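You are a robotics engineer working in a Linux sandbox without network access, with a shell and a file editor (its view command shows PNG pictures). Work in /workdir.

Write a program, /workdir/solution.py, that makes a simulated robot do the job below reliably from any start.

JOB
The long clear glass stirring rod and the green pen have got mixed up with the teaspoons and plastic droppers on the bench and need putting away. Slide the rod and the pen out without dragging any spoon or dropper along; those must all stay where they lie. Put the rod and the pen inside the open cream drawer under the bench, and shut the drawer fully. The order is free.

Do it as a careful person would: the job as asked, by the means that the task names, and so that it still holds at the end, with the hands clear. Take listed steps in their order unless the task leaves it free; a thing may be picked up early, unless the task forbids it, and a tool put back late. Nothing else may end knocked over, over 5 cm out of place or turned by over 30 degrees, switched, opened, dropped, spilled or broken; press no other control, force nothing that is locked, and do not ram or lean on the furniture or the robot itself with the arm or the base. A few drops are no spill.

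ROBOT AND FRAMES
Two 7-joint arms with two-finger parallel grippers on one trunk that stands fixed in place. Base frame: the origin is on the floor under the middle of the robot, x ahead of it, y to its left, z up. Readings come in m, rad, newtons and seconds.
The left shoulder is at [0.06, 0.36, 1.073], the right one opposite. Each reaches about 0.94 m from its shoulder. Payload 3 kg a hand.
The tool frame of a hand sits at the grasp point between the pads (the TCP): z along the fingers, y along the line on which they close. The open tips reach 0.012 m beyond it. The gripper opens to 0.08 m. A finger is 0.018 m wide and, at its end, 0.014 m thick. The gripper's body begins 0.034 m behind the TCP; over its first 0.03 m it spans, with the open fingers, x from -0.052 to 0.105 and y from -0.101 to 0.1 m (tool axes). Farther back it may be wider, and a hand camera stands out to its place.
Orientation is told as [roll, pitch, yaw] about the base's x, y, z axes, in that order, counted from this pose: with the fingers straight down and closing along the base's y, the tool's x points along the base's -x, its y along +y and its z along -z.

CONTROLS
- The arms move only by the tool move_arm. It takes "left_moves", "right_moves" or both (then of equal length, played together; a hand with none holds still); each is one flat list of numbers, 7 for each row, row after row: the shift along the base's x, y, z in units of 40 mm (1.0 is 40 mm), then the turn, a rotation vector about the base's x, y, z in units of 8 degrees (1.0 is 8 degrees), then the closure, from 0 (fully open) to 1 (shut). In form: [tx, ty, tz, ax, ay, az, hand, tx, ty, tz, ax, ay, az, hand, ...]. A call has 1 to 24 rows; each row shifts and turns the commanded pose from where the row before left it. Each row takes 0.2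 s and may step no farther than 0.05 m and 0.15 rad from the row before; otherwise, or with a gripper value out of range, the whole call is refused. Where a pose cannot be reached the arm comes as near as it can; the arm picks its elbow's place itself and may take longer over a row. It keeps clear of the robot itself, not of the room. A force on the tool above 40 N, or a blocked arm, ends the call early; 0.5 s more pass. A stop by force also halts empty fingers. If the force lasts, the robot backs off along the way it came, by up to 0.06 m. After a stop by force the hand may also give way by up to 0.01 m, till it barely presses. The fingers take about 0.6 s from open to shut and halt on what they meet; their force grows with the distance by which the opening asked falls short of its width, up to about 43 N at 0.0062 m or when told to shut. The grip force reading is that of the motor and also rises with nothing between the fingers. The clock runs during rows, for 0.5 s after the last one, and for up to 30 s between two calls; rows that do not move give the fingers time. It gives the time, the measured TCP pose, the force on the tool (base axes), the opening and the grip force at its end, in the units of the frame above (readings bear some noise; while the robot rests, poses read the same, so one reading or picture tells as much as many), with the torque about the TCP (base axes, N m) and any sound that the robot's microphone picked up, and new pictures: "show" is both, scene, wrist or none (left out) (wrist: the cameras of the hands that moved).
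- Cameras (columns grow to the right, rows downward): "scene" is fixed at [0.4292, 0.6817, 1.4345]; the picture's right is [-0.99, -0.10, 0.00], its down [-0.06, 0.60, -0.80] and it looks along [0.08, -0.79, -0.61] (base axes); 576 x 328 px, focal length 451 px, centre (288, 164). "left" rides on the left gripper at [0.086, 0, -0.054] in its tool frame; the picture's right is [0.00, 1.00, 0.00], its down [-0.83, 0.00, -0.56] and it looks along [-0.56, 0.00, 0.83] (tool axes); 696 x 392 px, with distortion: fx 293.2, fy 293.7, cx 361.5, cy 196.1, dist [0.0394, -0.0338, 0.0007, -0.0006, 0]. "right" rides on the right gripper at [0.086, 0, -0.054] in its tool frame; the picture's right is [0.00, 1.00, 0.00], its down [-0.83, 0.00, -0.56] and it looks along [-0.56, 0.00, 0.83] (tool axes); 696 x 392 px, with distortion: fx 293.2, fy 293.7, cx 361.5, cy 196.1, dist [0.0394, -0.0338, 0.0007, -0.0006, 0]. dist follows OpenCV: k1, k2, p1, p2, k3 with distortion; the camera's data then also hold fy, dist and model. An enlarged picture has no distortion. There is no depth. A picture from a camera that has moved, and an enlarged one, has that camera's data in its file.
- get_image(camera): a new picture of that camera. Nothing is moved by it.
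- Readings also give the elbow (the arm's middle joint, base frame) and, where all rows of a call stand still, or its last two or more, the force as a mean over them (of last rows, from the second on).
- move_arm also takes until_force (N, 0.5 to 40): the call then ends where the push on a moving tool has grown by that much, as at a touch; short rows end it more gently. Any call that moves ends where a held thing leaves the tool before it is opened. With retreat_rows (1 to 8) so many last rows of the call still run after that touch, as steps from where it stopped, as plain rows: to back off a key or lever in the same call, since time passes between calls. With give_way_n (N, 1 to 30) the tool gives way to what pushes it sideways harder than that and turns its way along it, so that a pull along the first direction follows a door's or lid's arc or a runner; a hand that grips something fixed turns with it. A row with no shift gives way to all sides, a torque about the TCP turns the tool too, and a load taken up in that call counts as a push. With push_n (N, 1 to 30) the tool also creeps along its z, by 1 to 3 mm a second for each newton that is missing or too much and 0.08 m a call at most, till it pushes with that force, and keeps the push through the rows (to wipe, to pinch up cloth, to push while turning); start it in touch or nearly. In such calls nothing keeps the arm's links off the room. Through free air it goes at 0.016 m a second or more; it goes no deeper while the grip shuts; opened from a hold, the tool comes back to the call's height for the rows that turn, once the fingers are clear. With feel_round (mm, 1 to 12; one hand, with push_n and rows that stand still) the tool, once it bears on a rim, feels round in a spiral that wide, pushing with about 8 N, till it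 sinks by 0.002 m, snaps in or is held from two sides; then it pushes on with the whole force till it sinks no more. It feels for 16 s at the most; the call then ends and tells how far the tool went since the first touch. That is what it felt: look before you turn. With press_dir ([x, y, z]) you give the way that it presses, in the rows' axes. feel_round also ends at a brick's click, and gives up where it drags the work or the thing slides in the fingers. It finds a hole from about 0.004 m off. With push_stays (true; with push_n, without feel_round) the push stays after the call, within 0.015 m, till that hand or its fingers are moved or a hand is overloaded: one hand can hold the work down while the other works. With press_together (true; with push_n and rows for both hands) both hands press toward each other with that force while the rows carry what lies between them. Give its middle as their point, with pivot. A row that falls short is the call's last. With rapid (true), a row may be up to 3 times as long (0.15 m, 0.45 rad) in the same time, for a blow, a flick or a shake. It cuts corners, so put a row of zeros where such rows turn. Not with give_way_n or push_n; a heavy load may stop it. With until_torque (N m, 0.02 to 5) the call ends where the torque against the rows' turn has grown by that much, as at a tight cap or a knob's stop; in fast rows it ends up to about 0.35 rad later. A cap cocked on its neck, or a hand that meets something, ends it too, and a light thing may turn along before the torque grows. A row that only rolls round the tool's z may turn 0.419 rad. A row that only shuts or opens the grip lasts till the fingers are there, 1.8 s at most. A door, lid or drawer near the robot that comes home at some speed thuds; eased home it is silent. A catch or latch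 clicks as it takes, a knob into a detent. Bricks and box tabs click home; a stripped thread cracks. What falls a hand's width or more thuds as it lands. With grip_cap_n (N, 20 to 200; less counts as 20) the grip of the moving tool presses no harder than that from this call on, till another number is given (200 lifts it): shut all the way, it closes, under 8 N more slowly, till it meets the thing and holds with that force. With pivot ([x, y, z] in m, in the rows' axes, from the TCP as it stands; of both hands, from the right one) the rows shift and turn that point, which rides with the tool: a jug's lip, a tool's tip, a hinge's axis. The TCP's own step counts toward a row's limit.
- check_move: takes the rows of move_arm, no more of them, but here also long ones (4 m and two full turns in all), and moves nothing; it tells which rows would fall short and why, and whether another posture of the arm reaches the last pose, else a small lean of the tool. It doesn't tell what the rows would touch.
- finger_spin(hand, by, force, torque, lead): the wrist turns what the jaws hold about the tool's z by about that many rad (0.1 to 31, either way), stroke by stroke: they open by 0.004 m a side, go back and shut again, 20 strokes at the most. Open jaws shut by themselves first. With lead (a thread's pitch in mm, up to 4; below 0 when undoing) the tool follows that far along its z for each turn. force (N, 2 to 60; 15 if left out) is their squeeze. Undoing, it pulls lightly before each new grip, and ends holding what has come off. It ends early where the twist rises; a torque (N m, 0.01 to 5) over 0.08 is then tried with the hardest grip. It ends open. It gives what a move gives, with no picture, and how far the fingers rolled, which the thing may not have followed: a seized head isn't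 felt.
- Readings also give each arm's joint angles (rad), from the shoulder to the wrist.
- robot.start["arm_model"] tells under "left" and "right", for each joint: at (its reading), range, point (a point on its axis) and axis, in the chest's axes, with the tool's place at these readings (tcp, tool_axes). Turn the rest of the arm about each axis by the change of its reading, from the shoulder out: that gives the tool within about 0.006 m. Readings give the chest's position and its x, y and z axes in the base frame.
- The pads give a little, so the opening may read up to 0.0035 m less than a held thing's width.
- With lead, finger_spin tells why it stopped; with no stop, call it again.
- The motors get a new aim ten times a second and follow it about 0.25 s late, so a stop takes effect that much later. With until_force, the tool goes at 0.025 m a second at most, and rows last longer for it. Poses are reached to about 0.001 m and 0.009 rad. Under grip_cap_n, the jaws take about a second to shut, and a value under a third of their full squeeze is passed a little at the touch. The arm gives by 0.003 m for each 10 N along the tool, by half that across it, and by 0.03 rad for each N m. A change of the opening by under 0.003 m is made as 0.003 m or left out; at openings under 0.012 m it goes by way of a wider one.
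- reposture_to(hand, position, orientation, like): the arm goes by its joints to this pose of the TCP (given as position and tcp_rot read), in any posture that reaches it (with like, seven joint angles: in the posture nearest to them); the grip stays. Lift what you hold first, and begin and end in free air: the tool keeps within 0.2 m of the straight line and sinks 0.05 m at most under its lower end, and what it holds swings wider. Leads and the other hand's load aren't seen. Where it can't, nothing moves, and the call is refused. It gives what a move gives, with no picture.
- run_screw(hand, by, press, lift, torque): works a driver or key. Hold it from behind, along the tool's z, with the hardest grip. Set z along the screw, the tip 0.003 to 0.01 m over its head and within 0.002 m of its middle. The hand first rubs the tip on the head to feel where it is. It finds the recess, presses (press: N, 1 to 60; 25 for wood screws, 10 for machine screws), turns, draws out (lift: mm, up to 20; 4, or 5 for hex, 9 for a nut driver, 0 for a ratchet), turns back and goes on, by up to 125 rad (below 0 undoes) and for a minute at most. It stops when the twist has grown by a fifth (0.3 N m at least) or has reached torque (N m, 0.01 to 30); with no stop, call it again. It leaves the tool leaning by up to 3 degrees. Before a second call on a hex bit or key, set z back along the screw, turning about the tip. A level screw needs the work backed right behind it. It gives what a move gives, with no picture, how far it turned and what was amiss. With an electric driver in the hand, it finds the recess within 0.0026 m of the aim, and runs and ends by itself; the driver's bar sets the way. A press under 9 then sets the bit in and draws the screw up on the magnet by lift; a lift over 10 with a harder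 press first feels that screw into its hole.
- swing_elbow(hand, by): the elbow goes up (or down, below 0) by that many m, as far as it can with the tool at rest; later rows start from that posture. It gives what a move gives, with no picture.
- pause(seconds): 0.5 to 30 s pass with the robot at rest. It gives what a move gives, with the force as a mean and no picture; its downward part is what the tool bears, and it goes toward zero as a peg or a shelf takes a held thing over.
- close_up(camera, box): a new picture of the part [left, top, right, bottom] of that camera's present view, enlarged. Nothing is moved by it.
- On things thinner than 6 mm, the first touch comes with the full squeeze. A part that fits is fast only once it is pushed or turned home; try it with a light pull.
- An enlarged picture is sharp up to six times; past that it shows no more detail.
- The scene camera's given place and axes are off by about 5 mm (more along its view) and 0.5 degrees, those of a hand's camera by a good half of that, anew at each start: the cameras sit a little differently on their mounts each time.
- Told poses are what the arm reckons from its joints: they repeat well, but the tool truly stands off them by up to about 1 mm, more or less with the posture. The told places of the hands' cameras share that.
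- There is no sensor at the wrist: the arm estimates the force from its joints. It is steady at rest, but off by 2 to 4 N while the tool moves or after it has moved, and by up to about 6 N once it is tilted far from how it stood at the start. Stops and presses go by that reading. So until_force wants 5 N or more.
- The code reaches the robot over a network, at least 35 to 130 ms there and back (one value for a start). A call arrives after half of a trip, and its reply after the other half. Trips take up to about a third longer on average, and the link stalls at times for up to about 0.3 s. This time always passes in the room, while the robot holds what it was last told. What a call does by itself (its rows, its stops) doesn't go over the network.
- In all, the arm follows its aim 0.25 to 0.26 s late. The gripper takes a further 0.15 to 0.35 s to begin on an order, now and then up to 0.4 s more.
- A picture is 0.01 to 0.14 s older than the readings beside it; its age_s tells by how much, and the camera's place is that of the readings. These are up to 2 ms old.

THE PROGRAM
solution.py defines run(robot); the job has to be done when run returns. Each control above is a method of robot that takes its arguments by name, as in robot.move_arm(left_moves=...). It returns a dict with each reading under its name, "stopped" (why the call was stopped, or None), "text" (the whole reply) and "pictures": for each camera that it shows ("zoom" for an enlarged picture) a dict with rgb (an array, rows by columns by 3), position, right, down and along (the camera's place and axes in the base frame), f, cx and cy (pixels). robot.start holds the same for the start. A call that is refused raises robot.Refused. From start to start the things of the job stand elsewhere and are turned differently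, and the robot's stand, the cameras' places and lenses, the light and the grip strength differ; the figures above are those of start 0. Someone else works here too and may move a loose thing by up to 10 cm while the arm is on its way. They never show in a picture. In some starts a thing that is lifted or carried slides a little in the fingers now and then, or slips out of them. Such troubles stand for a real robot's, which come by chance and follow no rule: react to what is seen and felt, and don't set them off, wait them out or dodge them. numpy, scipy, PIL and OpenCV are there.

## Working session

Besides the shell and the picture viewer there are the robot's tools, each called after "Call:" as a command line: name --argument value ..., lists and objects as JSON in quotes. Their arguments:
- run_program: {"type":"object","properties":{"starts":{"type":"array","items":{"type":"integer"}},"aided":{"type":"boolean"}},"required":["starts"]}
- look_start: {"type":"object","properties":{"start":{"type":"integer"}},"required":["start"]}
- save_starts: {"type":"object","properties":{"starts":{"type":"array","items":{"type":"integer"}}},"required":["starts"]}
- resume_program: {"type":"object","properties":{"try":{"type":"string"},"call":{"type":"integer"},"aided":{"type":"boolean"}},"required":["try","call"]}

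Start 0 reads:
time_s: 0.0
left_position: [0.4938, 0.1556, 1.009]
left_tcp_rot: [0.0, 0.0, 0.0]
left_ft_force: [0.0, 0.0, 0.0]
left_wrist_torque: [0.0, 0.0, 0.0]
left_opening: 0.0801
left_grasp_force: 0.0
left_joint angles: [0.342, -0.124, 0.098, 2.384, 0.016, 0.881, 0.428]
left_elbow: [0.0971, 0.3378, 1.3972]
right_position: [0.5151, -0.3092, 1.045]
right_tcp_rot: [0.0, 0.0, 0.0]
right_ft_force: [0.0, 0.0, 0.0]
right_wrist_torque: [0.0, 0.0, 0.0]
right_opening: 0.0801
right_grasp_force: 0.1
right_joint angles: [0.026, -0.237, 0.084, 2.405, 0.023, 0.974, 0.093]
right_elbow: [0.0649, -0.353, 1.3991]
chest position: [-0.0, -0.0001, 1.073]
chest axes: [[1.0, -0.0002, 0.0], [0.0002, 1.0, 0.0], [0.0, 0.0, 1.0]]
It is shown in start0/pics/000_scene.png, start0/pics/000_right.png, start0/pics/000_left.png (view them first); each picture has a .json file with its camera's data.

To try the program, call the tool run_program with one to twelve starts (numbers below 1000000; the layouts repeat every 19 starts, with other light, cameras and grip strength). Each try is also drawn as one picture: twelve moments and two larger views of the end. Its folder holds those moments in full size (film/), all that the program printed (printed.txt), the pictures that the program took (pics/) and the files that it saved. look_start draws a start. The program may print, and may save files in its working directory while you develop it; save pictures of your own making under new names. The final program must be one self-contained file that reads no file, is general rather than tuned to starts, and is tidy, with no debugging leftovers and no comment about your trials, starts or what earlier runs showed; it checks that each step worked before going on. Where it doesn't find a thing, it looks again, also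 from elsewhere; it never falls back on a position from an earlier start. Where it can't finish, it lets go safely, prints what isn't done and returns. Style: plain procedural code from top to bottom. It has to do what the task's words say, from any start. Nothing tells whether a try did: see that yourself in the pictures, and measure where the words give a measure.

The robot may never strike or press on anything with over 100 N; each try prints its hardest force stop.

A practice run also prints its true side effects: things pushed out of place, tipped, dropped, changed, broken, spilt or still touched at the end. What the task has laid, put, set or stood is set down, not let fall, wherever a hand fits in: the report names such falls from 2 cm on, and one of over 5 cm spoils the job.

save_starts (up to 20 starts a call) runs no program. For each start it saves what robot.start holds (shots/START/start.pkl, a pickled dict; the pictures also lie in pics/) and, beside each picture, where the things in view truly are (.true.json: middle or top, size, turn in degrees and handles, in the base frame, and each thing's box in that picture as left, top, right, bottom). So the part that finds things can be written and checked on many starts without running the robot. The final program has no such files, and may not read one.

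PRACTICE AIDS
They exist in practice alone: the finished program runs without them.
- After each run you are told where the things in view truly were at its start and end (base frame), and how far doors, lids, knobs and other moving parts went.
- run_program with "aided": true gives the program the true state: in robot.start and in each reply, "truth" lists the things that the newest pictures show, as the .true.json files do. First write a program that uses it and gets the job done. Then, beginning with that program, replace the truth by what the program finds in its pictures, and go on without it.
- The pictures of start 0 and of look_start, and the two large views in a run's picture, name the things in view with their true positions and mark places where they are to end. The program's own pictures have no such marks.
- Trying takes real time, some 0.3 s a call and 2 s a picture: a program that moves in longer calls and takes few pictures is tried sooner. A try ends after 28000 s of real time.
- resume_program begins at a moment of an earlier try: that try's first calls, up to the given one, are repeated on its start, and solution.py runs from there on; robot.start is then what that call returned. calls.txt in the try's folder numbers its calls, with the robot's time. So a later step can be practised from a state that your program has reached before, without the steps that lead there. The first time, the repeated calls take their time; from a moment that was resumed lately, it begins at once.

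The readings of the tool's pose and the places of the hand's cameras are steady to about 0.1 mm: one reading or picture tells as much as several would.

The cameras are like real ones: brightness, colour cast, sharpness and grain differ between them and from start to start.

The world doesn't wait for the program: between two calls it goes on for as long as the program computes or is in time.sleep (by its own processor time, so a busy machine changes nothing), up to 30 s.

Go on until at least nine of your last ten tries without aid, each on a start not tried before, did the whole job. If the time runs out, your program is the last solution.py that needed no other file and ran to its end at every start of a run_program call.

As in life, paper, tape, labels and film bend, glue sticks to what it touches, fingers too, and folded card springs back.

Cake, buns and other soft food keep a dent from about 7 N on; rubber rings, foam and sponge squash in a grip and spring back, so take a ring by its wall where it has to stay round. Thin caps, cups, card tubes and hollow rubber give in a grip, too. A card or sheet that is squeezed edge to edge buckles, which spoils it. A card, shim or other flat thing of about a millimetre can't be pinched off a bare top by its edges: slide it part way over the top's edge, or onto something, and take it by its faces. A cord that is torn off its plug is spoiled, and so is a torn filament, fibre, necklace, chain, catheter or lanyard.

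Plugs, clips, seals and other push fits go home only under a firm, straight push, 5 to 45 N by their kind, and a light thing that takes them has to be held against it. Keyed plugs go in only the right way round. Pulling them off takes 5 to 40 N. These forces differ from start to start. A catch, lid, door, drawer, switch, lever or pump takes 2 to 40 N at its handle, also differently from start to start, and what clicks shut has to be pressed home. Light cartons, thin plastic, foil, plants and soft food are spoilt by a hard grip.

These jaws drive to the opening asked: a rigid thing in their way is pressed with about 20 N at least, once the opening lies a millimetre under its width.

```bash
cd /workdir; ls -laR . | head -50; cat start0/pics/*.json; nproc; free -g; python3 -V; pip list 2>/dev/null
```

```text
.:
total 16
drwxr-xr-x  4 agent agent 4096 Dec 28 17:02 .
drwxr-xr-x 22 root  root  4096 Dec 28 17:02 ..
drwxr-xr-x  2 agent agent 4096 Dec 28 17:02 pics
drwxr-xr-x  3 agent agent 4096 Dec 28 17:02 start0

./pics:
total 8
drwxr-xr-x 2 agent agent 4096 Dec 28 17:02 .
drwxr-xr-x 4 agent agent 4096 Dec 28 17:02 ..

./start0:
total 12
drwxr-xr-x 3 agent agent 4096 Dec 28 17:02 .
drwxr-xr-x 4 agent agent 4096 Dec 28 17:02 ..
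drwxr-xr-x 2 agent agent 4096 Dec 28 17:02 pics

./start0/pics:
total 968
drwxr-xr-x 2 agent agent   4096 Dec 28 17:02 .
drwxr-xr-x 3 agent agent   4096 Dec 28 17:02 ..
-rw-r--r-- 1 agent agent    274 Jan  1  1970 000_left.json
-rw-r--r-- 1 agent agent 298633 Jan  1  1970 000_left.png
-rw-r--r-- 1 agent agent    275 Jan  1  1970 000_right.json
-rw-r--r-- 1 agent agent 368865 Jan  1  1970 000_right.png
-rw-r--r-- 1 agent agent    199 Jan  1  1970 000_scene.json
-rw-r--r-- 1 agent agent 297907 Jan  1  1970 000_scene.png
{"position": [0.4082, 0.1556, 1.0631], "right": [0.0006, 1.0, 0.0014], "down": [0.8275, -0.0013, 0.5614], "along": [0.5614, 0.0009, -0.8275], "f": 293.2, "cx": 361.5, "cy": 196.1, "fy": 293.7, "dist": [0.0394, -0.0338, 0.0007, -0.0006, 0], "model": "radial", "age_s": 0.044}{"position": [0.4284, -0.3086, 1.0997], "right": [-0.0005, 1.0, 0.0008], "down": [0.8273, -0.0001, 0.5618], "along": [0.5618, 0.001, -0.8273], "f": 293.2, "cx": 361.5, "cy": 196.1, "fy": 293.7, "dist": [0.0394, -0.0338, 0.0007, -0.0006, 0], "model": "radial", "age_s": 0.033}{"position": [0.4292, 0.6817, 1.4345], "right": [-0.9948, -0.1017, 0.0], "down": [-0.0616, 0.6023, -0.7959], "along": [0.0809, -0.7918, -0.6054], "f": 450.6, "cx": 288.0, "cy": 164.0, "age_s": 0.028}2
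               total        used        free      shared  buff/cache   available
Mem:               3           0           3           0           0           3
Swap:              0           0           0
Python 3.13.15
```

View /workdir/start0/pics/000_scene.png

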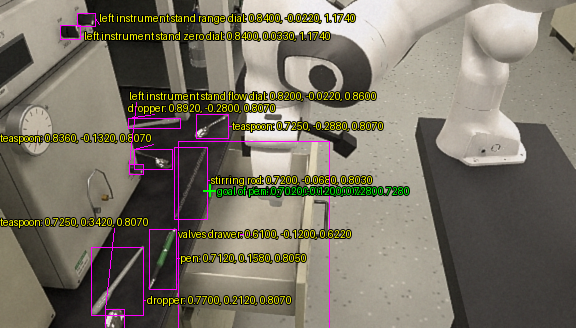

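View /workdir/start0/pics/000_right.png

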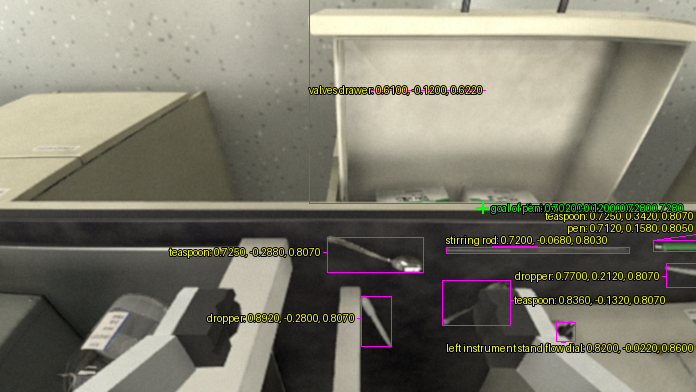

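View /workdir/start0/pics/000_left.png

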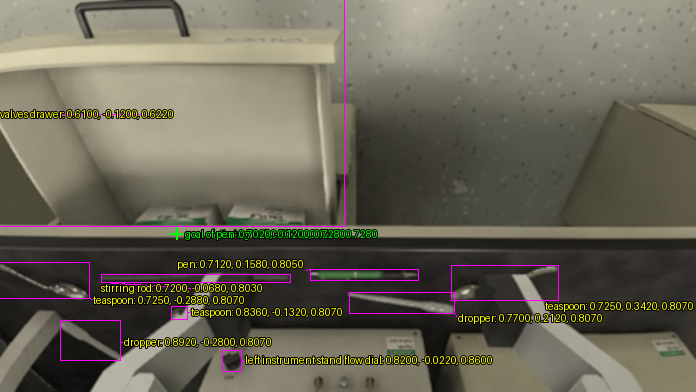

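Call:
save_starts --starts '[0,1,2,3,4,5,6,7,8,9,10,11,12,13,14,15,16,17,18]'

```text
shots/0: start.pkl, pics/000_scene.true.json, pics/000_right.true.json, pics/000_left.true.json
shots/1: start.pkl, pics/000_scene.true.json, pics/000_right.true.json, pics/000_left.true.json
shots/2: start.pkl, pics/000_scene.true.json, pics/000_right.true.json, pics/000_left.true.json
shots/3: start.pkl, pics/000_scene.true.json, pics/000_right.true.json, pics/000_left.true.json
shots/4: start.pkl, pics/000_scene.true.json, pics/000_right.true.json, pics/000_left.true.json
shots/5: start.pkl, pics/000_scene.true.json, pics/000_right.true.json, pics/000_left.true.json
shots/6: start.pkl, pics/000_scene.true.json, pics/000_right.true.json, pics/000_left.true.json
shots/7: start.pkl, pics/000_scene.true.json, pics/000_right.true.json, pics/000_left.true.json
shots/8: start.pkl, pics/000_scene.true.json, pics/000_right.true.json, pics/000_left.true.json
shots/9: start.pkl, pics/000_scene.true.json, pics/000_right.true.json, pics/000_left.true.json
shots/10: start.pkl, pics/000_scene.true.json, pics/000_right.true.json, pics/000_left.true.json
shots/11: start.pkl, pics/000_scene.true.json, pics/000_right.true.json, pics/000_left.true.json
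shots/12: start.pkl, pics/000_scene.true.json, pics/000_right.true.json, pics/000_left.true.json
shots/13: start.pkl, pics/000_scene.true.json, pics/000_right.true.json, pics/000_left.true.json
shots/14: start.pkl, pics/000_scene.true.json, pics/000_right.true.json, pics/000_left.true.json
shots/15: start.pkl, pics/000_scene.true.json, pics/000_right.true.json, pics/000_left.true.json
shots/16: start.pkl, pics/000_scene.true.json, pics/000_right.true.json, pics/000_left.true.json
shots/17: start.pkl, pics/000_scene.true.json, pics/000_right.true.json, pics/000_left.true.json
shots/18: start.pkl, pics/000_scene.true.json, pics/000_right.true.json, pics/000_left.true.json
```

```bash
cd /workdir; ls -R shots/0; cat shots/0/pics/*.true.json; python3 -c "
import pickle
d=pickle.load(open('shots/0/start.pkl','rb'))
for k,v in d.items():
    if k=='pictures':
        for c,p in v.items(): print(c,{a:(b if a!='rgb' else b.shape) for a,b in p.items()})
    else: print(k,':',v)
"; python3 -c "
import numpy,scipy,cv2,PIL;print(numpy.__version__,scipy.__version__,cv2.__version__,PIL.__version__)"; python3 -c "import matplotlib"; python3 -c "import sklearn"; python3 -c "import torch"
```

```text
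shots/0:
pics
start.pkl

shots/0/pics:
000_left.json
000_left.png
000_left.true.json
000_right.json
000_right.png
000_right.true.json
000_scene.json
000_scene.png
000_scene.true.json
{"time_s": 0.0, "things": [{"name": "stirring rod", "centre": [0.72, -0.068, 0.803], "size": [0.25, 0.007, 0.007], "yaw": -90.0, "tilt": 0, "foot_top_z": [0.8, 0.807], "box": [101, 274, 290, 282]}, {"name": "valves drawer", "centre": [0.61, -0.12, 0.622], "handles": [[0.417, -0.12, 0.662]], "moves": "slides", "axis": [-1.0, 0.0, 0.0], "now": 0.25, "shut_open": [0.0, 0.38], "box": [-54, -1, 344, 226]}, {"name": "pen", "centre": [0.712, 0.158, 0.805], "size": [0.142, 0.012, 0.01], "yaw": 90.0, "tilt": 0, "foot_top_z": [0.8, 0.81], "box": [310, 269, 418, 280]}, {"name": "teaspoon", "centre": [0.836, -0.132, 0.807], "size": [0.14, 0.029, 0.014], "yaw": 149.0, "tilt": 0, "foot_top_z": [0.8, 0.814], "handles": [[0.853, -0.142, 0.807]], "box": [171, 306, 187, 319]}, {"name": "dropper", "centre": [0.892, -0.28, 0.807], "size": [0.155, 0.013, 0.014], "yaw": 19.0, "tilt": 0, "foot_top_z": [0.8, 0.814], "box": [60, 320, 120, 360]}, {"name": "teaspoon", "centre": [0.725, -0.288, 0.807], "size": [0.14, 0.029, 0.014], "yaw": 70.0, "tilt": 0, "foot_top_z": [0.8, 0.814], "handles": [[0.718, -0.306, 0.807]], "box": [-11, 262, 89, 298]}, {"name": "teaspoon", "centre": [0.725, 0.342, 0.807], "size": [0.14, 0.029, 0.014], "yaw": -70.0, "tilt": 0, "foot_top_z": [0.8, 0.814], "handles": [[0.718, 0.36, 0.807]], "box": [451, 265, 558, 300]}, {"name": "dropper", "centre": [0.77, 0.212, 0.807], "size": [0.155, 0.013, 0.014], "yaw": -100.0, "tilt": 0, "foot_top_z": [0.8, 0.814], "box": [349, 292, 454, 313]}, {"name": "left instrument stand flow dial", "centre": [0.82, -0.022, 0.86], "handles": [[0.813, -0.022, 0.86]],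 "moves": "turns", "axis": [1.0, 0.0, 0.0], "pivot": [0.83, -0.022, 0.86], "now": 0.0, "shut_open": [0.0, 240.0], "box": [222, 350, 241, 371]}, {"name": "left instrument stand zero dial", "centre": [0.84, 0.033, 1.174], "handles": [[0.833, 0.033, 1.174]], "moves": "turns", "axis": [1.0, 0.0, 0.0], "pivot": [0.85, 0.033, 1.174], "now": 120.0, "shut_open": [0.0, 240.0]}, {"name": "left instrument stand range dial", "centre": [0.84, -0.022, 1.174], "handles": [[0.833, -0.022, 1.174]], "moves": "turns", "axis": [1.0, 0.0, 0.0], "pivot": [0.85, -0.022, 1.174], "now": 0.0, "shut_open": [0.0, 240.0]}]}{"time_s": 0.0, "things": [{"name": "stirring rod", "centre": [0.72, -0.068, 0.803], "size": [0.25, 0.007, 0.007], "yaw": -90.0, "tilt": 0, "foot_top_z": [0.8, 0.807], "box": [446, 247, 629, 253]}, {"name": "valves drawer", "centre": [0.61, -0.12, 0.622], "handles": [[0.417, -0.12, 0.662]], "moves": "slides", "axis": [-1.0, 0.0, 0.0], "now": 0.25, "shut_open": [0.0, 0.38], "box": [309, -27, 741, 203]}, {"name": "pen", "centre": [0.712, 0.158, 0.805], "size": [0.142, 0.012, 0.01], "yaw": 90.0, "tilt": 0, "foot_top_z": [0.8, 0.81], "box": [653, 240, 740, 251]}, {"name": "teaspoon", "centre": [0.836, -0.132, 0.807], "size": [0.14, 0.029, 0.014], "yaw": 149.0, "tilt": 0, "foot_top_z": [0.8, 0.814], "handles": [[0.853, -0.142, 0.807]], "box": [442, 280, 510, 325]}, {"name": "dropper", "centre": [0.892, -0.28, 0.807], "size": [0.155, 0.013, 0.014], "yaw": 19.0, "tilt": 0, "foot_top_z": [0.8, 0.814], "box": [361, 296, 391, 346]}, {"name": "teaspoon", "centre": [0.725, -0.288, 0.807], "size": [0.14, 0.029, 0.014], "yaw": 70.0, "tilt": 0, "foot_top_z": [0.8, 0.814], "handles": [[0.718, -0.306, 0.807]], "box": [327, 237, 423, 272]}, {"name": "teaspoon", "centre": [0.725, 0.342, 0.807], "size":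 [0.14, 0.029, 0.014], "yaw": -70.0, "tilt": 0, "foot_top_z": [0.8, 0.814], "handles": [[0.718, 0.36, 0.807]], "box": [748, 228, 763, 267]}, {"name": "dropper", "centre": [0.77, 0.212, 0.807], "size": [0.155, 0.013, 0.014], "yaw": -100.0, "tilt": 0, "foot_top_z": [0.8, 0.814], "box": [666, 263, 744, 287]}, {"name": "left instrument stand flow dial", "centre": [0.82, -0.022, 0.86], "handles": [[0.813, -0.022, 0.86]], "moves": "turns", "axis": [1.0, 0.0, 0.0], "pivot": [0.83, -0.022, 0.86], "now": 0.0, "shut_open": [0.0, 240.0], "box": [556, 322, 575, 341]}, {"name": "left instrument stand zero dial", "centre": [0.84, 0.033, 1.174], "handles": [[0.833, 0.033, 1.174]], "moves": "turns", "axis": [1.0, 0.0, 0.0], "pivot": [0.85, 0.033, 1.174], "now": 120.0, "shut_open": [0.0, 240.0]}, {"name": "left instrument stand range dial", "centre": [0.84, -0.022, 1.174], "handles": [[0.833, -0.022, 1.174]], "moves": "turns", "axis": [1.0, 0.0, 0.0], "pivot": [0.85, -0.022, 1.174], "now": 0.0, "shut_open": [0.0, 240.0]}]}{"time_s": 0.0, "things": [{"name": "stirring rod", "centre": [0.72, -0.068, 0.803], "size": [0.25, 0.007, 0.007], "yaw": -90.0, "tilt": 0, "foot_top_z": [0.8, 0.807], "box": [174, 147, 207, 219]}, {"name": "valves drawer", "centre": [0.61, -0.12, 0.622], "handles": [[0.417, -0.12, 0.662]], "moves": "slides", "axis": [-1.0, 0.0, 0.0], "now": 0.25, "shut_open": [0.0, 0.38], "box": [178, 141, 329, 328]}, {"name": "pen", "centre": [0.712, 0.158, 0.805], "size": [0.142, 0.012, 0.01], "yaw": 90.0, "tilt": 0, "foot_top_z": [0.8, 0.81], "box": [149, 229, 176, 289]}, {"name": "teaspoon", "centre": [0.836, -0.132, 0.807], "size": [0.14, 0.029, 0.014], "yaw": 149.0, "tilt": 0, "foot_top_z": [0.8, 0.814], "handles": [[0.853, -0.142, 0.807]], "box": [134, 149, 172, 169]}, {"name":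 "dropper", "centre": [0.892, -0.28, 0.807], "size": [0.155, 0.013, 0.014], "yaw": 19.0, "tilt": 0, "foot_top_z": [0.8, 0.814], "box": [128, 118, 180, 128]}, {"name": "teaspoon", "centre": [0.725, -0.288, 0.807], "size": [0.14, 0.029, 0.014], "yaw": 70.0, "tilt": 0, "foot_top_z": [0.8, 0.814], "handles": [[0.718, -0.306, 0.807]], "box": [196, 114, 228, 138]}, {"name": "teaspoon", "centre": [0.725, 0.342, 0.807], "size": [0.14, 0.029, 0.014], "yaw": -70.0, "tilt": 0, "foot_top_z": [0.8, 0.814], "handles": [[0.718, 0.36, 0.807]], "box": [105, 309, 124, 328]}, {"name": "dropper", "centre": [0.77, 0.212, 0.807], "size": [0.155, 0.013, 0.014], "yaw": -100.0, "tilt": 0, "foot_top_z": [0.8, 0.814], "box": [91, 247, 143, 315]}, {"name": "left instrument stand flow dial", "centre": [0.82, -0.022, 0.86], "handles": [[0.813, -0.022, 0.86]], "moves": "turns", "axis": [1.0, 0.0, 0.0], "pivot": [0.83, -0.022, 0.86], "now": 0.0, "shut_open": [0.0, 240.0], "box": [129, 164, 143, 174]}, {"name": "left instrument stand zero dial", "centre": [0.84, 0.033, 1.174], "handles": [[0.833, 0.033, 1.174]], "moves": "turns", "axis": [1.0, 0.0, 0.0], "pivot": [0.85, 0.033, 1.174], "now": 120.0, "shut_open": [0.0, 240.0], "box": [60, 25, 80, 39]}, {"name": "left instrument stand range dial", "centre": [0.84, -0.022, 1.174], "handles": [[0.833, -0.022, 1.174]], "moves": "turns", "axis": [1.0, 0.0, 0.0], "pivot": [0.85, -0.022, 1.174], "now": 0.0, "shut_open": [0.0, 240.0], "box": [77, 13, 95, 26]}]}stopped : None
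text : time_s: 0.0
left_position: [0.4938, 0.1556, 1.009]
left_tcp_rot: [0.0, 0.0, 0.0]
left_ft_force: [0.0, 0.0, 0.0]
left_wrist_torque: [0.0, 0.0, 0.0]
left_opening: 0.0801
left_grasp_force: 0.0
left_joint angles: [0.342, -0.124, 0.098, 2.384, 0.016, 0.881, 0.428]
left_elbow: [0.0971, 0.3378, 1.3972]
right_position: [0.5151, -0.3092, 1.045]
right_tcp_rot: [0.0, 0.0, 0.0]
right_ft_force: [0.0, 0.0, 0.0]
right_wrist_torque: [0.0, 0.0, 0.0]
right_opening: 0.0801
right_grasp_force: 0.1
right_joint angles: [0.026, -0.237, 0.084, 2.405, 0.023, 0.974, 0.093]
right_elbow: [0.0649, -0.353, 1.3991]
chest position: [-0.0, -0.0001, 1.073]
chest axes: [[1.0, -0.0002, 0.0], [0.0002, 1.0, 0.0], [0.0, 0.0, 1.0]]
time_s : 0.0
left_position : [0.4938, 0.1556, 1.009]
left_tcp_rot : [0.0, 0.0, 0.0]
left_ft_force : [0.0, 0.0, 0.0]
left_wrist_torque : [0.0, 0.0, 0.0]
left_opening : 0.0801
left_grasp_force : 0.0
left_joint angles : [0.342, -0.124, 0.098, 2.384, 0.016, 0.881, 0.428]
left_elbow : [0.0971, 0.3378, 1.3972]
right_position : [0.5151, -0.3092, 1.045]
right_tcp_rot : [0.0, 0.0, 0.0]
right_ft_force : [0.0, 0.0, 0.0]
right_wrist_torque : [0.0, 0.0, 0.0]
right_opening : 0.0801
right_grasp_force : 0.1
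right_joint angles : [0.026, -0.237, 0.084, 2.405, 0.023, 0.974, 0.093]
right_elbow : [0.0649, -0.353, 1.3991]
chest position : [-0.0, -0.0001, 1.073]
chest axes : [[1.0, -0.0002, 0.0], [0.0002, 1.0, 0.0], [0.0, 0.0, 1.0]]
scene {'position': array([0.4292, 0.6817, 1.4345]), 'right': array([-0.9948, -0.1017,  0.    ]), 'down': array([-0.0616,  0.6023, -0.7959]), 'along': array([ 0.0809, -0.7918, -0.6054]), 'f': 450.6, 'cx': 288.0, 'cy': 164.0, 'age_s': 0.028, 'rgb': (328, 576, 3)}
right {'position': array([ 0.4284, -0.3086,  1.0997]), 'right': array([-5.e-04,  1.e+00,  8.e-04]), 'down': array([ 8.273e-01, -1.000e-04,  5.618e-01]), 'along': array([ 0.5618,  0.001 , -0.8273]), 'f': 293.2, 'cx': 361.5, 'cy': 196.1, 'fy': 293.7, 'dist': array([ 0.0394, -0.0338,  0.0007, -0.0006,  0.    ]), 'model': 'radial', 'age_s': 0.033, 'rgb': (392, 696, 3)}
left {'position': array([0.4082, 0.1556, 1.0631]), 'right': array([6.0e-04, 1.0e+00, 1.4e-03]), 'down': array([ 0.8275, -0.0013,  0.5614]), 'along': array([ 0.5614,  0.0009, -0.8275]), 'f': 293.2, 'cx': 361.5, 'cy': 196.1, 'fy': 293.7, 'dist': array([ 0.0394, -0.0338,  0.0007, -0.0006,  0.    ]), 'model': 'radial', 'age_s': 0.044, 'rgb': (392, 696, 3)}
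arm_model : {'left': {'at': [0.34174, -0.12479, 0.09704, 2.38412, 0.01553, 0.88191, 0.42761], 'range': [[-2.86234, 2.86234], [-1.72788, 1.72788], [-2.86234, 2.86234], [0.10472, 3.03687], [-2.86234, 2.86234], [-0.57596, 3.12414], [-3.64774, 2.07694]], 'point': [[0.06, 0.36, 0.0], [0.06, 0.36, 0.0], [0.0229, 0.3732, 0.3135], [0.097, 0.3383, 0.3238], [0.4138, 0.1923, 0.1433], [0.4138, 0.1923, 0.1433], [0.4939, 0.1558, 0.0362]], 'axis': [[0.0, 0.0, -1.0], [0.3352, 0.9422, 0.0], [0.1173, -0.0417, -0.9922], [0.4242, 0.9055, 0.0121], [-0.7022, 0.3204, 0.6358], [0.4152, 0.9097, 0.0001], [0.0002, -0.0001, 1.0]], 'slides': [False, False, False, False, False, False, False], 'tcp': [0.4939, 0.1558, -0.0638], 'tool_axes': [[-1.0, 0.0006, 0.0002], [0.0006, 1.0, 0.0001], [-0.0002, 0.0001, -1.0]]}, 'right': {'at': [0.02566, -0.23789, 0.08308, 2.40506, 0.02286, 0.97354, 0.09303], 'range': [[-2.86234, 2.86234], [-1.72788, 1.72788], [-2.86234, 2.86234], [0.10472, 3.03687], [-2.86234, 2.86234], [-0.57596, 3.12414], [-3.64774, 2.07694]], 'point': [[0.06, -0.36, 0.0], [0.06, -0.36, 0.0], [-0.0144, -0.3619, 0.3071], [0.0652, -0.353, 0.3265], [0.4274, -0.3172, 0.1788], [0.4274, -0.3172, 0.1788], [0.5151, -0.3091, 0.0719]], 'axis': [[0.0, 0.0, 1.0], [-0.0257, 0.9997, 0.0], [-0.2356, -0.0061, 0.9718], [-0.1062, 0.9941, -0.0196], [0.8235, 0.0769, -0.5621], [-0.0935, 0.9956, -0.0007], [0.0004, -0.0006, -1.0]], 'slides': [False, False, False, False, False, False, False], 'tcp': [0.5151, -0.3091, -0.0281], 'tool_axes': [[-1.0, -0.0006, -0.0004], [-0.0006, 1.0, -0.0006], [0.0004, -0.0006, -1.0]]}}
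2.3.5 1.16.1 4.12.0 12.3.0Traceback (most recent call last):
  File "<string>", line 1, in <module>
    import matplotlib
ModuleNotFoundError: No module named 'matplotlib'
Traceback (most recent call last):
  File "<string>", line 1, in <module>
    import sklearn
ModuleNotFoundError: No module named 'sklearn'
Traceback (most recent call last):
  File "<string>", line 1, in <module>
    import torch
ModuleNotFoundError: No module named 'torch'
```

```bash
cd /workdir; mkdir -p dev; cat > dev/summ.py <<'E'
import json,pickle,sys,glob
for s in range(19):
    d=pickle.load(open(f'shots/{s}/start.pkl','rb'))
    th={}
    for c in ['scene','left','right']:
        for t in json.load(open(f'shots/{s}/pics/000_{c}.true.json'))['things']:
            th[(t['name'],tuple(t['centre']))]=t
    print('== start',s,'L',d['left_position'],d['left_tcp_rot'],'R',d['right_position'],d['right_tcp_rot'],'chest',d['chest position'],'scene',d['pictures']['scene']['position'],d['pictures']['scene']['along'])
    for (n,c),t in sorted(th.items()):
        if 'dial' in n and 'flow' not in n: continue
        print('   ',n,c,t.get('size',''),t.get('yaw',''),t.get('tilt',''),t.get('axis',''),t.get('now',''),t.get('handles','') if 'drawer' in n else '')
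E
python3 dev/summ.py
```

```text
== start 0 L [0.4938, 0.1556, 1.009] [0.0, 0.0, 0.0] R [0.5151, -0.3092, 1.045] [0.0, 0.0, 0.0] chest [-0.0, -0.0001, 1.073] scene [0.4292 0.6817 1.4345] [ 0.0809 -0.7918 -0.6054]
    dropper (0.77, 0.212, 0.807) [0.155, 0.013, 0.014] -100.0 0   
    dropper (0.892, -0.28, 0.807) [0.155, 0.013, 0.014] 19.0 0   
    left instrument stand flow dial (0.82, -0.022, 0.86)    [1.0, 0.0, 0.0] 0.0 
    pen (0.712, 0.158, 0.805) [0.142, 0.012, 0.01] 90.0 0   
    stirring rod (0.72, -0.068, 0.803) [0.25, 0.007, 0.007] -90.0 0   
    teaspoon (0.725, -0.288, 0.807) [0.14, 0.029, 0.014] 70.0 0   
    teaspoon (0.725, 0.342, 0.807) [0.14, 0.029, 0.014] -70.0 0   
    teaspoon (0.836, -0.132, 0.807) [0.14, 0.029, 0.014] 149.0 0   
    valves drawer (0.61, -0.12, 0.622)    [-1.0, 0.0, 0.0] 0.25 [[0.417, -0.12, 0.662]]
== start 1 L [0.4149, 0.4059, 0.9879] [0.0, 0.0, 0.0] R [0.4088, -0.0357, 1.0505] [0.0, 0.0, 0.0] chest [-0.0002, -0.0002, 1.0729] scene [ 0.8906 -0.3675  1.453 ] [-0.4598  0.6182 -0.6375]
    dropper (0.457, 0.49, 0.807) [0.155, 0.013, 0.014] -55.0 0   
    dropper (0.862, 0.289, 0.807) [0.155, 0.013, 0.014] 64.0 0   
    left instrument stand flow dial (0.702, 0.317, 0.86)    [0.71, 0.71, 0.0] 0.0 
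    pen (0.443, 0.433, 0.805) [0.142, 0.012, 0.01] -45.0 0   
    stirring rod (0.772, 0.228, 0.803) [0.25, 0.007, 0.007] -39.0 0   
    teaspoon (0.334, 0.55, 0.807) [0.14, 0.029, 0.014] -25.0 0   
    teaspoon (0.578, 0.37, 0.807) [0.14, 0.029, 0.014] -35.0 0   
    valves drawer (0.622, 0.099, 0.622)    [-0.71, -0.71, 0.0] 0.25 [[0.486, -0.037, 0.662]]
== start 2 L [0.5522, 0.1292, 1.0886] [0.0, 0.0, -0.002] R [0.4563, -0.3281, 1.0785] [0.0, 0.0, 0.0] chest [0.0001, -0.0, 1.073] scene [ 0.2757 -0.8322  1.4065] [ 0.3044  0.7711 -0.5593]
    dropper (0.72, 0.146, 0.807) [0.155, 0.013, 0.014] -100.0 0   
    dropper (0.9, -0.307, 0.807) [0.155, 0.013, 0.014] 100.0 0   
    left instrument stand flow dial (0.77, -0.072, 0.86)    [1.0, 0.0, 0.0] 0.0 
    pen (0.667, -0.069, 0.805) [0.142, 0.012, 0.01] 83.0 0   
    stirring rod (0.786, -0.233, 0.803) [0.25, 0.007, 0.007] 70.0 0   
    teaspoon (0.675, -0.354, 0.807) [0.14, 0.029, 0.014] 70.0 0   
    teaspoon (0.675, 0.276, 0.807) [0.14, 0.029, 0.014] -70.0 0   
    teaspoon (0.72, -0.024, 0.807) [0.14, 0.029, 0.014] -80.0 0   
    valves drawer (0.56, -0.17, 0.622)    [-1.0, 0.0, 0.0] 0.25 [[0.367, -0.17, 0.662]]
== start 3 L [0.6638, 0.2013, 1.094] [0.0, 0.0, 0.0] R [0.6492, -0.2324, 0.9946] [0.002, -0.002, -0.002] chest [0.0001, -0.0001, 1.0731] scene [-0.1715  1.0215  1.9963] [ 0.4135 -0.6239 -0.6632]
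    dropper (0.77, 0.268, 0.807) [0.155, 0.013, 0.014] -100.0 0   
    dropper (0.88, -0.263, 0.807) [0.155, 0.013, 0.014] 75.0 0   
    left instrument stand flow dial (0.82, -0.022, 0.86)    [1.0, 0.0, 0.0] 0.0 
    pen (0.72, 0.238, 0.805) [0.142, 0.012, 0.01] -90.0 0   
    stirring rod (0.72, -0.012, 0.803) [0.25, 0.007, 0.007] -90.0 0   
    supply box (0.812, -0.205, 0.61) [0.14, 0.1, 0.055] -85.0 0   
    teaspoon (0.725, -0.232, 0.807) [0.14, 0.029, 0.014] 70.0 0   
    teaspoon (0.725, 0.398, 0.807) [0.14, 0.029, 0.014] -70.0 0   
    teaspoon (0.77, 0.098, 0.807) [0.14, 0.029, 0.014] -80.0 0   
    valves drawer (0.61, -0.12, 0.622)    [-1.0, 0.0, 0.0] 0.25 [[0.417, -0.12, 0.662]]
== start 4 L [0.5089, 0.2639, 1.0466] [0.0, 0.0, 0.002] R [0.4769, -0.1912, 1.0943] [0.0, 0.0, 0.003] chest [0.0001, 0.0, 1.073] scene [ 1.0609 -0.75    1.5089] [-0.4787  0.676  -0.5603]
    dropper (0.51, 0.367, 0.807) [0.155, 0.013, 0.014] -55.0 0   
    dropper (0.778, 0.099, 0.807) [0.155, 0.013, 0.014] -53.0 0   
    left instrument stand flow dial (0.772, 0.175, 0.86)    [0.71, 0.71, 0.0] 0.0 
    pen (0.508, 0.26, 0.805) [0.142, 0.012, 0.01] 136.0 0   
    stirring rod (0.672, 0.134, 0.803) [0.25, 0.007, 0.007] -45.0 0   
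    teaspoon (0.386, 0.427, 0.807) [0.14, 0.029, 0.014] -25.0 0   
    teaspoon (0.653, 0.226, 0.807) [0.14, 0.029, 0.014] -39.0 0   
    valves drawer (0.693, -0.042, 0.622)    [-0.71, -0.71, 0.0] 0.25 [[0.557, -0.179, 0.662]]
== start 5 L [0.4075, 0.0531, 1.0588] [-0.002, 0.001, 0.002] R [0.4759, -0.3752, 1.0801] [0.0, 0.0, 0.0] chest [-0.0001, -0.0, 1.073] scene [0.1371 0.8655 1.4502] [ 0.2513 -0.8561 -0.4516]
    dropper (0.72, 0.104, 0.807) [0.155, 0.013, 0.014] -100.0 0   
    dropper (0.729, -0.166, 0.807) [0.155, 0.013, 0.014] 85.0 0   
    left instrument stand flow dial (0.77, -0.122, 0.86)    [1.0, 0.0, 0.0] 0.0 
    pen (0.637, 0.061, 0.805) [0.142, 0.012, 0.01] -93.0 0   
    stirring rod (0.67, -0.176, 0.803) [0.25, 0.007, 0.007] -90.0 0   
    teaspoon (0.675, -0.396, 0.807) [0.14, 0.029, 0.014] 70.0 0   
    teaspoon (0.675, 0.234, 0.807) [0.14, 0.029, 0.014] -70.0 0   
    teaspoon (0.79, -0.246, 0.807) [0.14, 0.029, 0.014] -85.0 0   
    valves drawer (0.56, -0.22, 0.622)    [-1.0, 0.0, 0.0] 0.25 [[0.367, -0.22, 0.662]]
== start 6 L [0.5681, 0.0959, 0.9871] [0.0, -0.002, 0.0] R [0.4674, -0.3045, 1.0939] [0.0, 0.0, -0.002] chest [0.0, 0.0, 1.0729] scene [-0.0221 -0.9051  1.5746] [ 0.4533  0.662  -0.5968]
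    conductivity meter (0.755, -0.591, 1.276) [0.143, 0.19, 0.078] -90.0 0   
    dropper (0.67, 0.18, 0.807) [0.155, 0.013, 0.014] -100.0 0   
    dropper (0.775, -0.164, 0.807) [0.155, 0.013, 0.014] 14.0 0   
    left instrument stand flow dial (0.72, -0.072, 0.86)    [1.0, 0.0, 0.0] 0.0 
    pen (0.62, 0.15, 0.805) [0.142, 0.012, 0.01] -90.0 0   
    stirring rod (0.62, -0.1, 0.803) [0.25, 0.007, 0.007] -90.0 0   
    supply box (0.712, -0.085, 0.61) [0.14, 0.1, 0.055] -96.0 0   
    teaspoon (0.625, -0.32, 0.807) [0.14, 0.029, 0.014] 70.0 0   
    teaspoon (0.625, 0.31, 0.807) [0.14, 0.029, 0.014] -70.0 0   
    teaspoon (0.67, 0.01, 0.807) [0.14, 0.029, 0.014] -80.0 0   
    valves drawer (0.51, -0.17, 0.622)    [-1.0, 0.0, 0.0] 0.25 [[0.317, -0.17, 0.662]]
== start 7 L [0.5498, 0.1221, 1.062] [0.0, 0.002, 0.0] R [0.4932, -0.2507, 1.0728] [0.0, -0.002, -0.003] chest [-0.0001, 0.0001, 1.0729] scene [ 0.426  -0.8801  1.398 ] [ 0.174   0.8391 -0.5153]
    dropper (0.77, 0.178, 0.807) [0.155, 0.013, 0.014] -100.0 0   
    dropper (0.945, -0.335, 0.807) [0.155, 0.013, 0.014] 51.0 0   
    left instrument stand flow dial (0.82, -0.072, 0.86)    [1.0, 0.0, 0.0] 0.0 
    pen (0.691, 0.144, 0.805) [0.142, 0.012, 0.01] -94.0 0   
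    stirring rod (0.676, -0.074, 0.803) [0.25, 0.007, 0.007] -92.0 0   
    teaspoon (0.725, -0.322, 0.807) [0.14, 0.029, 0.014] 70.0 0   
    teaspoon (0.725, 0.308, 0.807) [0.14, 0.029, 0.014] -70.0 0   
    teaspoon (0.729, -0.092, 0.807) [0.14, 0.029, 0.014] -79.0 0   
    valves drawer (0.61, -0.17, 0.622)    [-1.0, 0.0, 0.0] 0.25 [[0.417, -0.17, 0.662]]
== start 8 L [0.6465, 0.2046, 1.0426] [0.0, 0.0, 0.0] R [0.4757, -0.3195, 1.0887] [0.0, 0.0, 0.0] chest [-0.0, 0.0001, 1.073] scene [0.2086 0.6148 1.4002] [ 0.2917 -0.7729 -0.5634]
    dropper (0.72, 0.256, 0.807) [0.155, 0.013, 0.014] -100.0 0   
    dropper (0.81, -0.209, 0.807) [0.155, 0.013, 0.014] 60.0 0   
    left instrument stand flow dial (0.77, -0.072, 0.86)    [1.0, 0.0, 0.0] 0.0 
    pen (0.639, 0.172, 0.805) [0.142, 0.012, 0.01] 85.0 0   
    stirring rod (0.67, -0.024, 0.803) [0.25, 0.007, 0.007] -90.0 0   
    teaspoon (0.675, -0.244, 0.807) [0.14, 0.029, 0.014] 70.0 0   
    teaspoon (0.675, 0.386, 0.807) [0.14, 0.029, 0.014] -70.0 0   
    teaspoon (0.717, 0.037, 0.807) [0.14, 0.029, 0.014] 86.0 0   
    valves drawer (0.56, -0.17, 0.622)    [-1.0, 0.0, 0.0] 0.25 [[0.367, -0.17, 0.662]]
== start 9 L [0.52, 0.1688, 1.0118] [0.0, 0.0, -0.002] R [0.4874, -0.2551, 1.0139] [0.0, 0.0, 0.0] chest [-0.0, 0.0001, 1.073] scene [ 0.4965 -0.635   1.6422] [ 0.0294  0.6474 -0.7616]
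    dropper (0.77, 0.198, 0.807) [0.155, 0.013, 0.014] -100.0 0   
    dropper (0.911, -0.336, 0.807) [0.155, 0.013, 0.014] -43.0 0   
    left instrument stand flow dial (0.82, -0.072, 0.86)    [1.0, 0.0, 0.0] 0.0 
    pen (0.688, 0.164, 0.805) [0.142, 0.012, 0.01] -91.0 0   
    stirring rod (0.72, -0.082, 0.803) [0.25, 0.007, 0.007] -90.0 0   
    teaspoon (0.725, -0.302, 0.807) [0.14, 0.029, 0.014] 70.0 0   
    teaspoon (0.725, 0.328, 0.807) [0.14, 0.029, 0.014] -70.0 0   
    teaspoon (0.792, 0.011, 0.807) [0.14, 0.029, 0.014] -116.0 0   
    valves drawer (0.61, -0.17, 0.622)    [-1.0, 0.0, 0.0] 0.25 [[0.417, -0.17, 0.662]]
== start 10 L [0.4885, 0.1676, 0.9988] [-0.002, 0.0, 0.0] R [0.6046, -0.2368, 1.0507] [0.0, 0.0, 0.0] chest [0.0001, -0.0, 1.0732] scene [ 0.2175 -0.5289  1.4722] [ 0.2763  0.6075 -0.7447]
    dropper (0.72, 0.25, 0.807) [0.155, 0.013, 0.014] -100.0 0   
    dropper (0.854, -0.076, 0.807) [0.155, 0.013, 0.014] -7.0 0   
    left instrument stand flow dial (0.77, -0.022, 0.86)    [1.0, 0.0, 0.0] 0.0 
    pen (0.67, 0.22, 0.805) [0.142, 0.012, 0.01] -90.0 0   
    stirring rod (0.67, 0.006, 0.803) [0.25, 0.007, 0.007] -86.0 0   
    teaspoon (0.675, -0.25, 0.807) [0.14, 0.029, 0.014] 70.0 0   
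    teaspoon (0.675, 0.38, 0.807) [0.14, 0.029, 0.014] -70.0 0   
    teaspoon (0.72, 0.08, 0.807) [0.14, 0.029, 0.014] -80.0 0   
    valves drawer (0.56, -0.12, 0.622)    [-1.0, 0.0, 0.0] 0.25 [[0.367, -0.12, 0.662]]
== start 11 L [0.548, 0.1817, 1.0325] [-0.002, 0.0, -0.002] R [0.4724, -0.2389, 1.0507] [0.0, 0.0, 0.0] chest [-0.0001, -0.0, 1.073] scene [ 0.4137 -0.8376  1.3136] [ 0.0735  0.8682 -0.4907]
    dropper (0.72, 0.235, 0.807) [0.155, 0.013, 0.014] -100.0 0   
    dropper (0.802, -0.291, 0.807) [0.155, 0.013, 0.014] -160.0 0   
    left instrument stand flow dial (0.77, -0.122, 0.86)    [1.0, 0.0, 0.0] 0.0 
    pen (0.67, 0.205, 0.805) [0.142, 0.012, 0.01] -90.0 0   
    stirring rod (0.67, -0.045, 0.803) [0.25, 0.007, 0.007] -90.0 0   
    teaspoon (0.675, -0.265, 0.807) [0.14, 0.029, 0.014] 70.0 0   
    teaspoon (0.675, 0.365, 0.807) [0.14, 0.029, 0.014] -70.0 0   
    teaspoon (0.753, 0.061, 0.807) [0.14, 0.029, 0.014] -98.0 0   
    valves drawer (0.56, -0.22, 0.622)    [-1.0, 0.0, 0.0] 0.25 [[0.367, -0.22, 0.662]]
== start 12 L [0.6552, 0.2187, 1.011] [0.0, 0.0, 0.0] R [0.5035, -0.2438, 1.0759] [0.0, 0.0, 0.0] chest [-0.0, -0.0, 1.0731] scene [ 0.0321 -0.6275  1.362 ] [ 0.612   0.5936 -0.5226]
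    dropper (0.77, 0.216, 0.807) [0.155, 0.013, 0.014] -100.0 0   
    dropper (0.884, -0.258, 0.807) [0.155, 0.013, 0.014] -116.0 0   
    left instrument stand flow dial (0.82, -0.072, 0.86)    [1.0, 0.0, 0.0] 0.0 
    pen (0.711, 0.175, 0.805) [0.142, 0.012, 0.01] 80.0 0   
    stirring rod (0.72, -0.064, 0.803) [0.25, 0.007, 0.007] -90.0 0   
    teaspoon (0.725, -0.284, 0.807) [0.14, 0.029, 0.014] 70.0 0   
    teaspoon (0.725, 0.346, 0.807) [0.14, 0.029, 0.014] -70.0 0   
    teaspoon (0.77, 0.046, 0.807) [0.14, 0.029, 0.014] -80.0 0   
    valves drawer (0.61, -0.17, 0.622)    [-1.0, 0.0, 0.0] 0.25 [[0.417, -0.17, 0.662]]
== start 13 L [0.5213, 0.2849, 1.0603] [0.0, 0.0, -0.001] R [0.4053, -0.0616, 1.0821] [0.0, 0.0, 0.0] chest [0.0001, 0.0002, 1.0727] scene [ 0.7391 -0.2772  1.5674] [-0.2633  0.512  -0.8176]
    dropper (0.514, 0.433, 0.807) [0.155, 0.013, 0.014] -55.0 0   
    dropper (0.818, 0.216, 0.807) [0.155, 0.013, 0.014] -149.0 0   
    left instrument stand flow dial (0.772, 0.246, 0.86)    [0.71, 0.71, 0.0] 0.0 
    pen (0.5, 0.377, 0.805) [0.142, 0.012, 0.01] -45.0 0   
    stirring rod (0.677, 0.2, 0.803) [0.25, 0.007, 0.007] -45.0 0   
    teaspoon (0.39, 0.494, 0.807) [0.14, 0.029, 0.014] -25.0 0   
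    teaspoon (0.666, 0.311, 0.807) [0.14, 0.029, 0.014] -41.0 0   
    valves drawer (0.693, 0.028, 0.622)    [-0.71, -0.71, 0.0] 0.25 [[0.556, -0.108, 0.662]]
== start 14 L [0.6477, 0.2455, 1.0582] [-0.002, 0.002, 0.0] R [0.5981, -0.2556, 1.0263] [0.0, 0.0, -0.002] chest [-0.0001, -0.0001, 1.0731] scene [ 0.0782 -0.5437  1.4087] [ 0.5566  0.487  -0.6731]
    bottle cap (0.79, -0.646, 0.963) [0.05, 0.05, 0.024] -90.0 0   
    dropper (0.72, 0.303, 0.807) [0.155, 0.013, 0.014] -100.0 0   
    dropper (0.852, -0.15, 0.807) [0.155, 0.013, 0.014] -155.0 0   
    left instrument stand flow dial (0.77, -0.022, 0.86)    [1.0, 0.0, 0.0] 0.0 
    pen (0.67, 0.273, 0.805) [0.142, 0.012, 0.01] -90.0 0   
    stirring rod (0.67, 0.023, 0.803) [0.25, 0.007, 0.007] -90.0 0   
    supply box (0.762, -0.205, 0.61) [0.14, 0.1, 0.055] -85.0 0   
    teaspoon (0.675, -0.197, 0.807) [0.14, 0.029, 0.014] 70.0 0   
    teaspoon (0.675, 0.433, 0.807) [0.14, 0.029, 0.014] -70.0 0   
    teaspoon (0.727, 0.092, 0.807) [0.14, 0.029, 0.014] -111.0 0   
    valves drawer (0.56, -0.12, 0.622)    [-1.0, 0.0, 0.0] 0.25 [[0.367, -0.12, 0.662]]
== start 15 L [0.4335, 0.3335, 1.0451] [0.0, -0.002, 0.0] R [0.4808, -0.0654, 1.0244] [0.0, 0.0, 0.0] chest [-0.0, -0.0001, 1.0729] scene [0.3692 0.7998 1.4997] [ 0.0394 -0.7265 -0.686 ]
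    dropper (0.67, 0.409, 0.807) [0.155, 0.013, 0.014] -100.0 0   
    dropper (0.76, -0.051, 0.807) [0.155, 0.013, 0.014] 20.0 0   
    left instrument stand flow dial (0.72, 0.128, 0.86)    [1.0, 0.0, 0.0] 0.0 
    pen (0.598, 0.339, 0.805) [0.142, 0.012, 0.01] -90.0 0   
    stirring rod (0.607, 0.118, 0.803) [0.25, 0.007, 0.007] -111.0 0   
    teaspoon (0.625, -0.091, 0.807) [0.14, 0.029, 0.014] 70.0 0   
    teaspoon (0.625, 0.539, 0.807) [0.14, 0.029, 0.014] -70.0 0   
    teaspoon (0.688, 0.204, 0.807) [0.14, 0.029, 0.014] 91.0 0   
    valves drawer (0.51, 0.03, 0.622)    [-1.0, 0.0, 0.0] 0.25 [[0.317, 0.03, 0.662]]
== start 16 L [0.4922, 0.341, 1.0746] [0.002, 0.0, -0.003] R [0.5742, -0.1309, 1.0374] [0.0, 0.0, 0.0] chest [-0.0, -0.0001, 1.0731] scene [0.1755 0.7376 1.4051] [ 0.3483 -0.7361 -0.5804]
    dropper (0.62, 0.35, 0.807) [0.155, 0.013, 0.014] -100.0 0   
    dropper (0.672, 0.125, 0.807) [0.155, 0.013, 0.014] -90.0 0   
    left instrument stand flow dial (0.67, 0.078, 0.86)    [1.0, 0.0, 0.0] 0.0 
    pen (0.57, 0.32, 0.805) [0.142, 0.012, 0.01] -90.0 0   
    stirring rod (0.57, 0.07, 0.803) [0.25, 0.007, 0.007] -90.0 0   
    supply box (0.662, -0.105, 0.61) [0.14, 0.1, 0.055] -85.0 0   
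    teaspoon (0.575, -0.15, 0.807) [0.14, 0.029, 0.014] 70.0 0   
    teaspoon (0.575, 0.48, 0.807) [0.14, 0.029, 0.014] -70.0 0   
    teaspoon (0.608, 0.051, 0.807) [0.14, 0.029, 0.014] 95.0 0   
    valves drawer (0.46, -0.02, 0.622)    [-1.0, 0.0, 0.0] 0.25 [[0.267, -0.02, 0.662]]
== start 17 L [0.4213, 0.5496, 1.0569] [0.0, 0.0, 0.0] R [0.4073, 0.0506, 1.0479] [0.0, 0.0, 0.0] chest [0.0001, -0.0001, 1.0729] scene [ 0.5947 -0.2844  1.4314] [-0.1961  0.7415 -0.6416]
    dropper (0.46, 0.686, 0.807) [0.155, 0.013, 0.014] -55.0 0   
    dropper (0.801, 0.473, 0.807) [0.155, 0.013, 0.014] 17.0 0   
    left instrument stand flow dial (0.595, 0.564, 0.86)    [0.71, 0.71, 0.0] 0.0 
    pen (0.419, 0.6, 0.805) [0.142, 0.012, 0.01] 157.0 0   
    stirring rod (0.569, 0.441, 0.803) [0.25, 0.007, 0.007] -58.0 0   
    teaspoon (0.336, 0.746, 0.807) [0.14, 0.029, 0.014] -25.0 0   
    teaspoon (0.768, 0.66, 0.807) [0.14, 0.029, 0.014] -138.0 0   
    valves drawer (0.516, 0.347, 0.622)    [-0.71, -0.71, 0.0] 0.25 [[0.38, 0.21, 0.662]]
== start 18 L [0.5597, 0.2244, 1.063] [0.0, 0.0, 0.0] R [0.4923, -0.2297, 1.068] [0.0, 0.002, -0.002] chest [-0.0001, -0.0, 1.0731] scene [ 0.4576 -0.8176  1.3526] [ 0.0834  0.8583 -0.5063]
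    dropper (0.72, 0.288, 0.807) [0.155, 0.013, 0.014] -100.0 0   
    dropper (0.815, -0.274, 0.807) [0.155, 0.013, 0.014] -40.0 0   
    left instrument stand flow dial (0.77, -0.072, 0.86)    [1.0, 0.0, 0.0] 0.0 
    pen (0.67, 0.258, 0.805) [0.142, 0.012, 0.01] -90.0 0   
    stirring rod (0.65, 0.012, 0.803) [0.25, 0.007, 0.007] -100.0 0   
    teaspoon (0.675, -0.212, 0.807) [0.14, 0.029, 0.014] 70.0 0   
    teaspoon (0.675, 0.418, 0.807) [0.14, 0.029, 0.014] -70.0 0   
    teaspoon (0.723, 0.05, 0.807) [0.14, 0.029, 0.014] 89.0 0   
    valves drawer (0.56, -0.17, 0.622)    [-1.0, 0.0, 0.0] 0.25 [[0.367, -0.17, 0.662]]
```

```bash
cd /workdir; cat > dev/mont.py <<'E'
import pickle,cv2,numpy as np,sys
def row(s):
    d=pickle.load(open(f'shots/{s}/start.pkl','rb'))
    ims=[]
    for c in ['scene','right','left']:
        im=d['pictures'][c]['rgb'][:,:,::-1].copy()
        im=cv2.resize(im,(int(im.shape[1]*360/im.shape[0]),360))
        cv2.putText(im,f'{s} {c}',(5,20),0,0.6,(0,0,255),2)
        ims.append(im)
    return np.hstack(ims)
for k in range(5):
    rows=[row(s) for s in range(4*k,min(19,4*k+4))]
    cv2.imwrite(f'dev/m{k}.png',np.vstack(rows))
E
python3 dev/mont.py
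```

```text
(no output)
```

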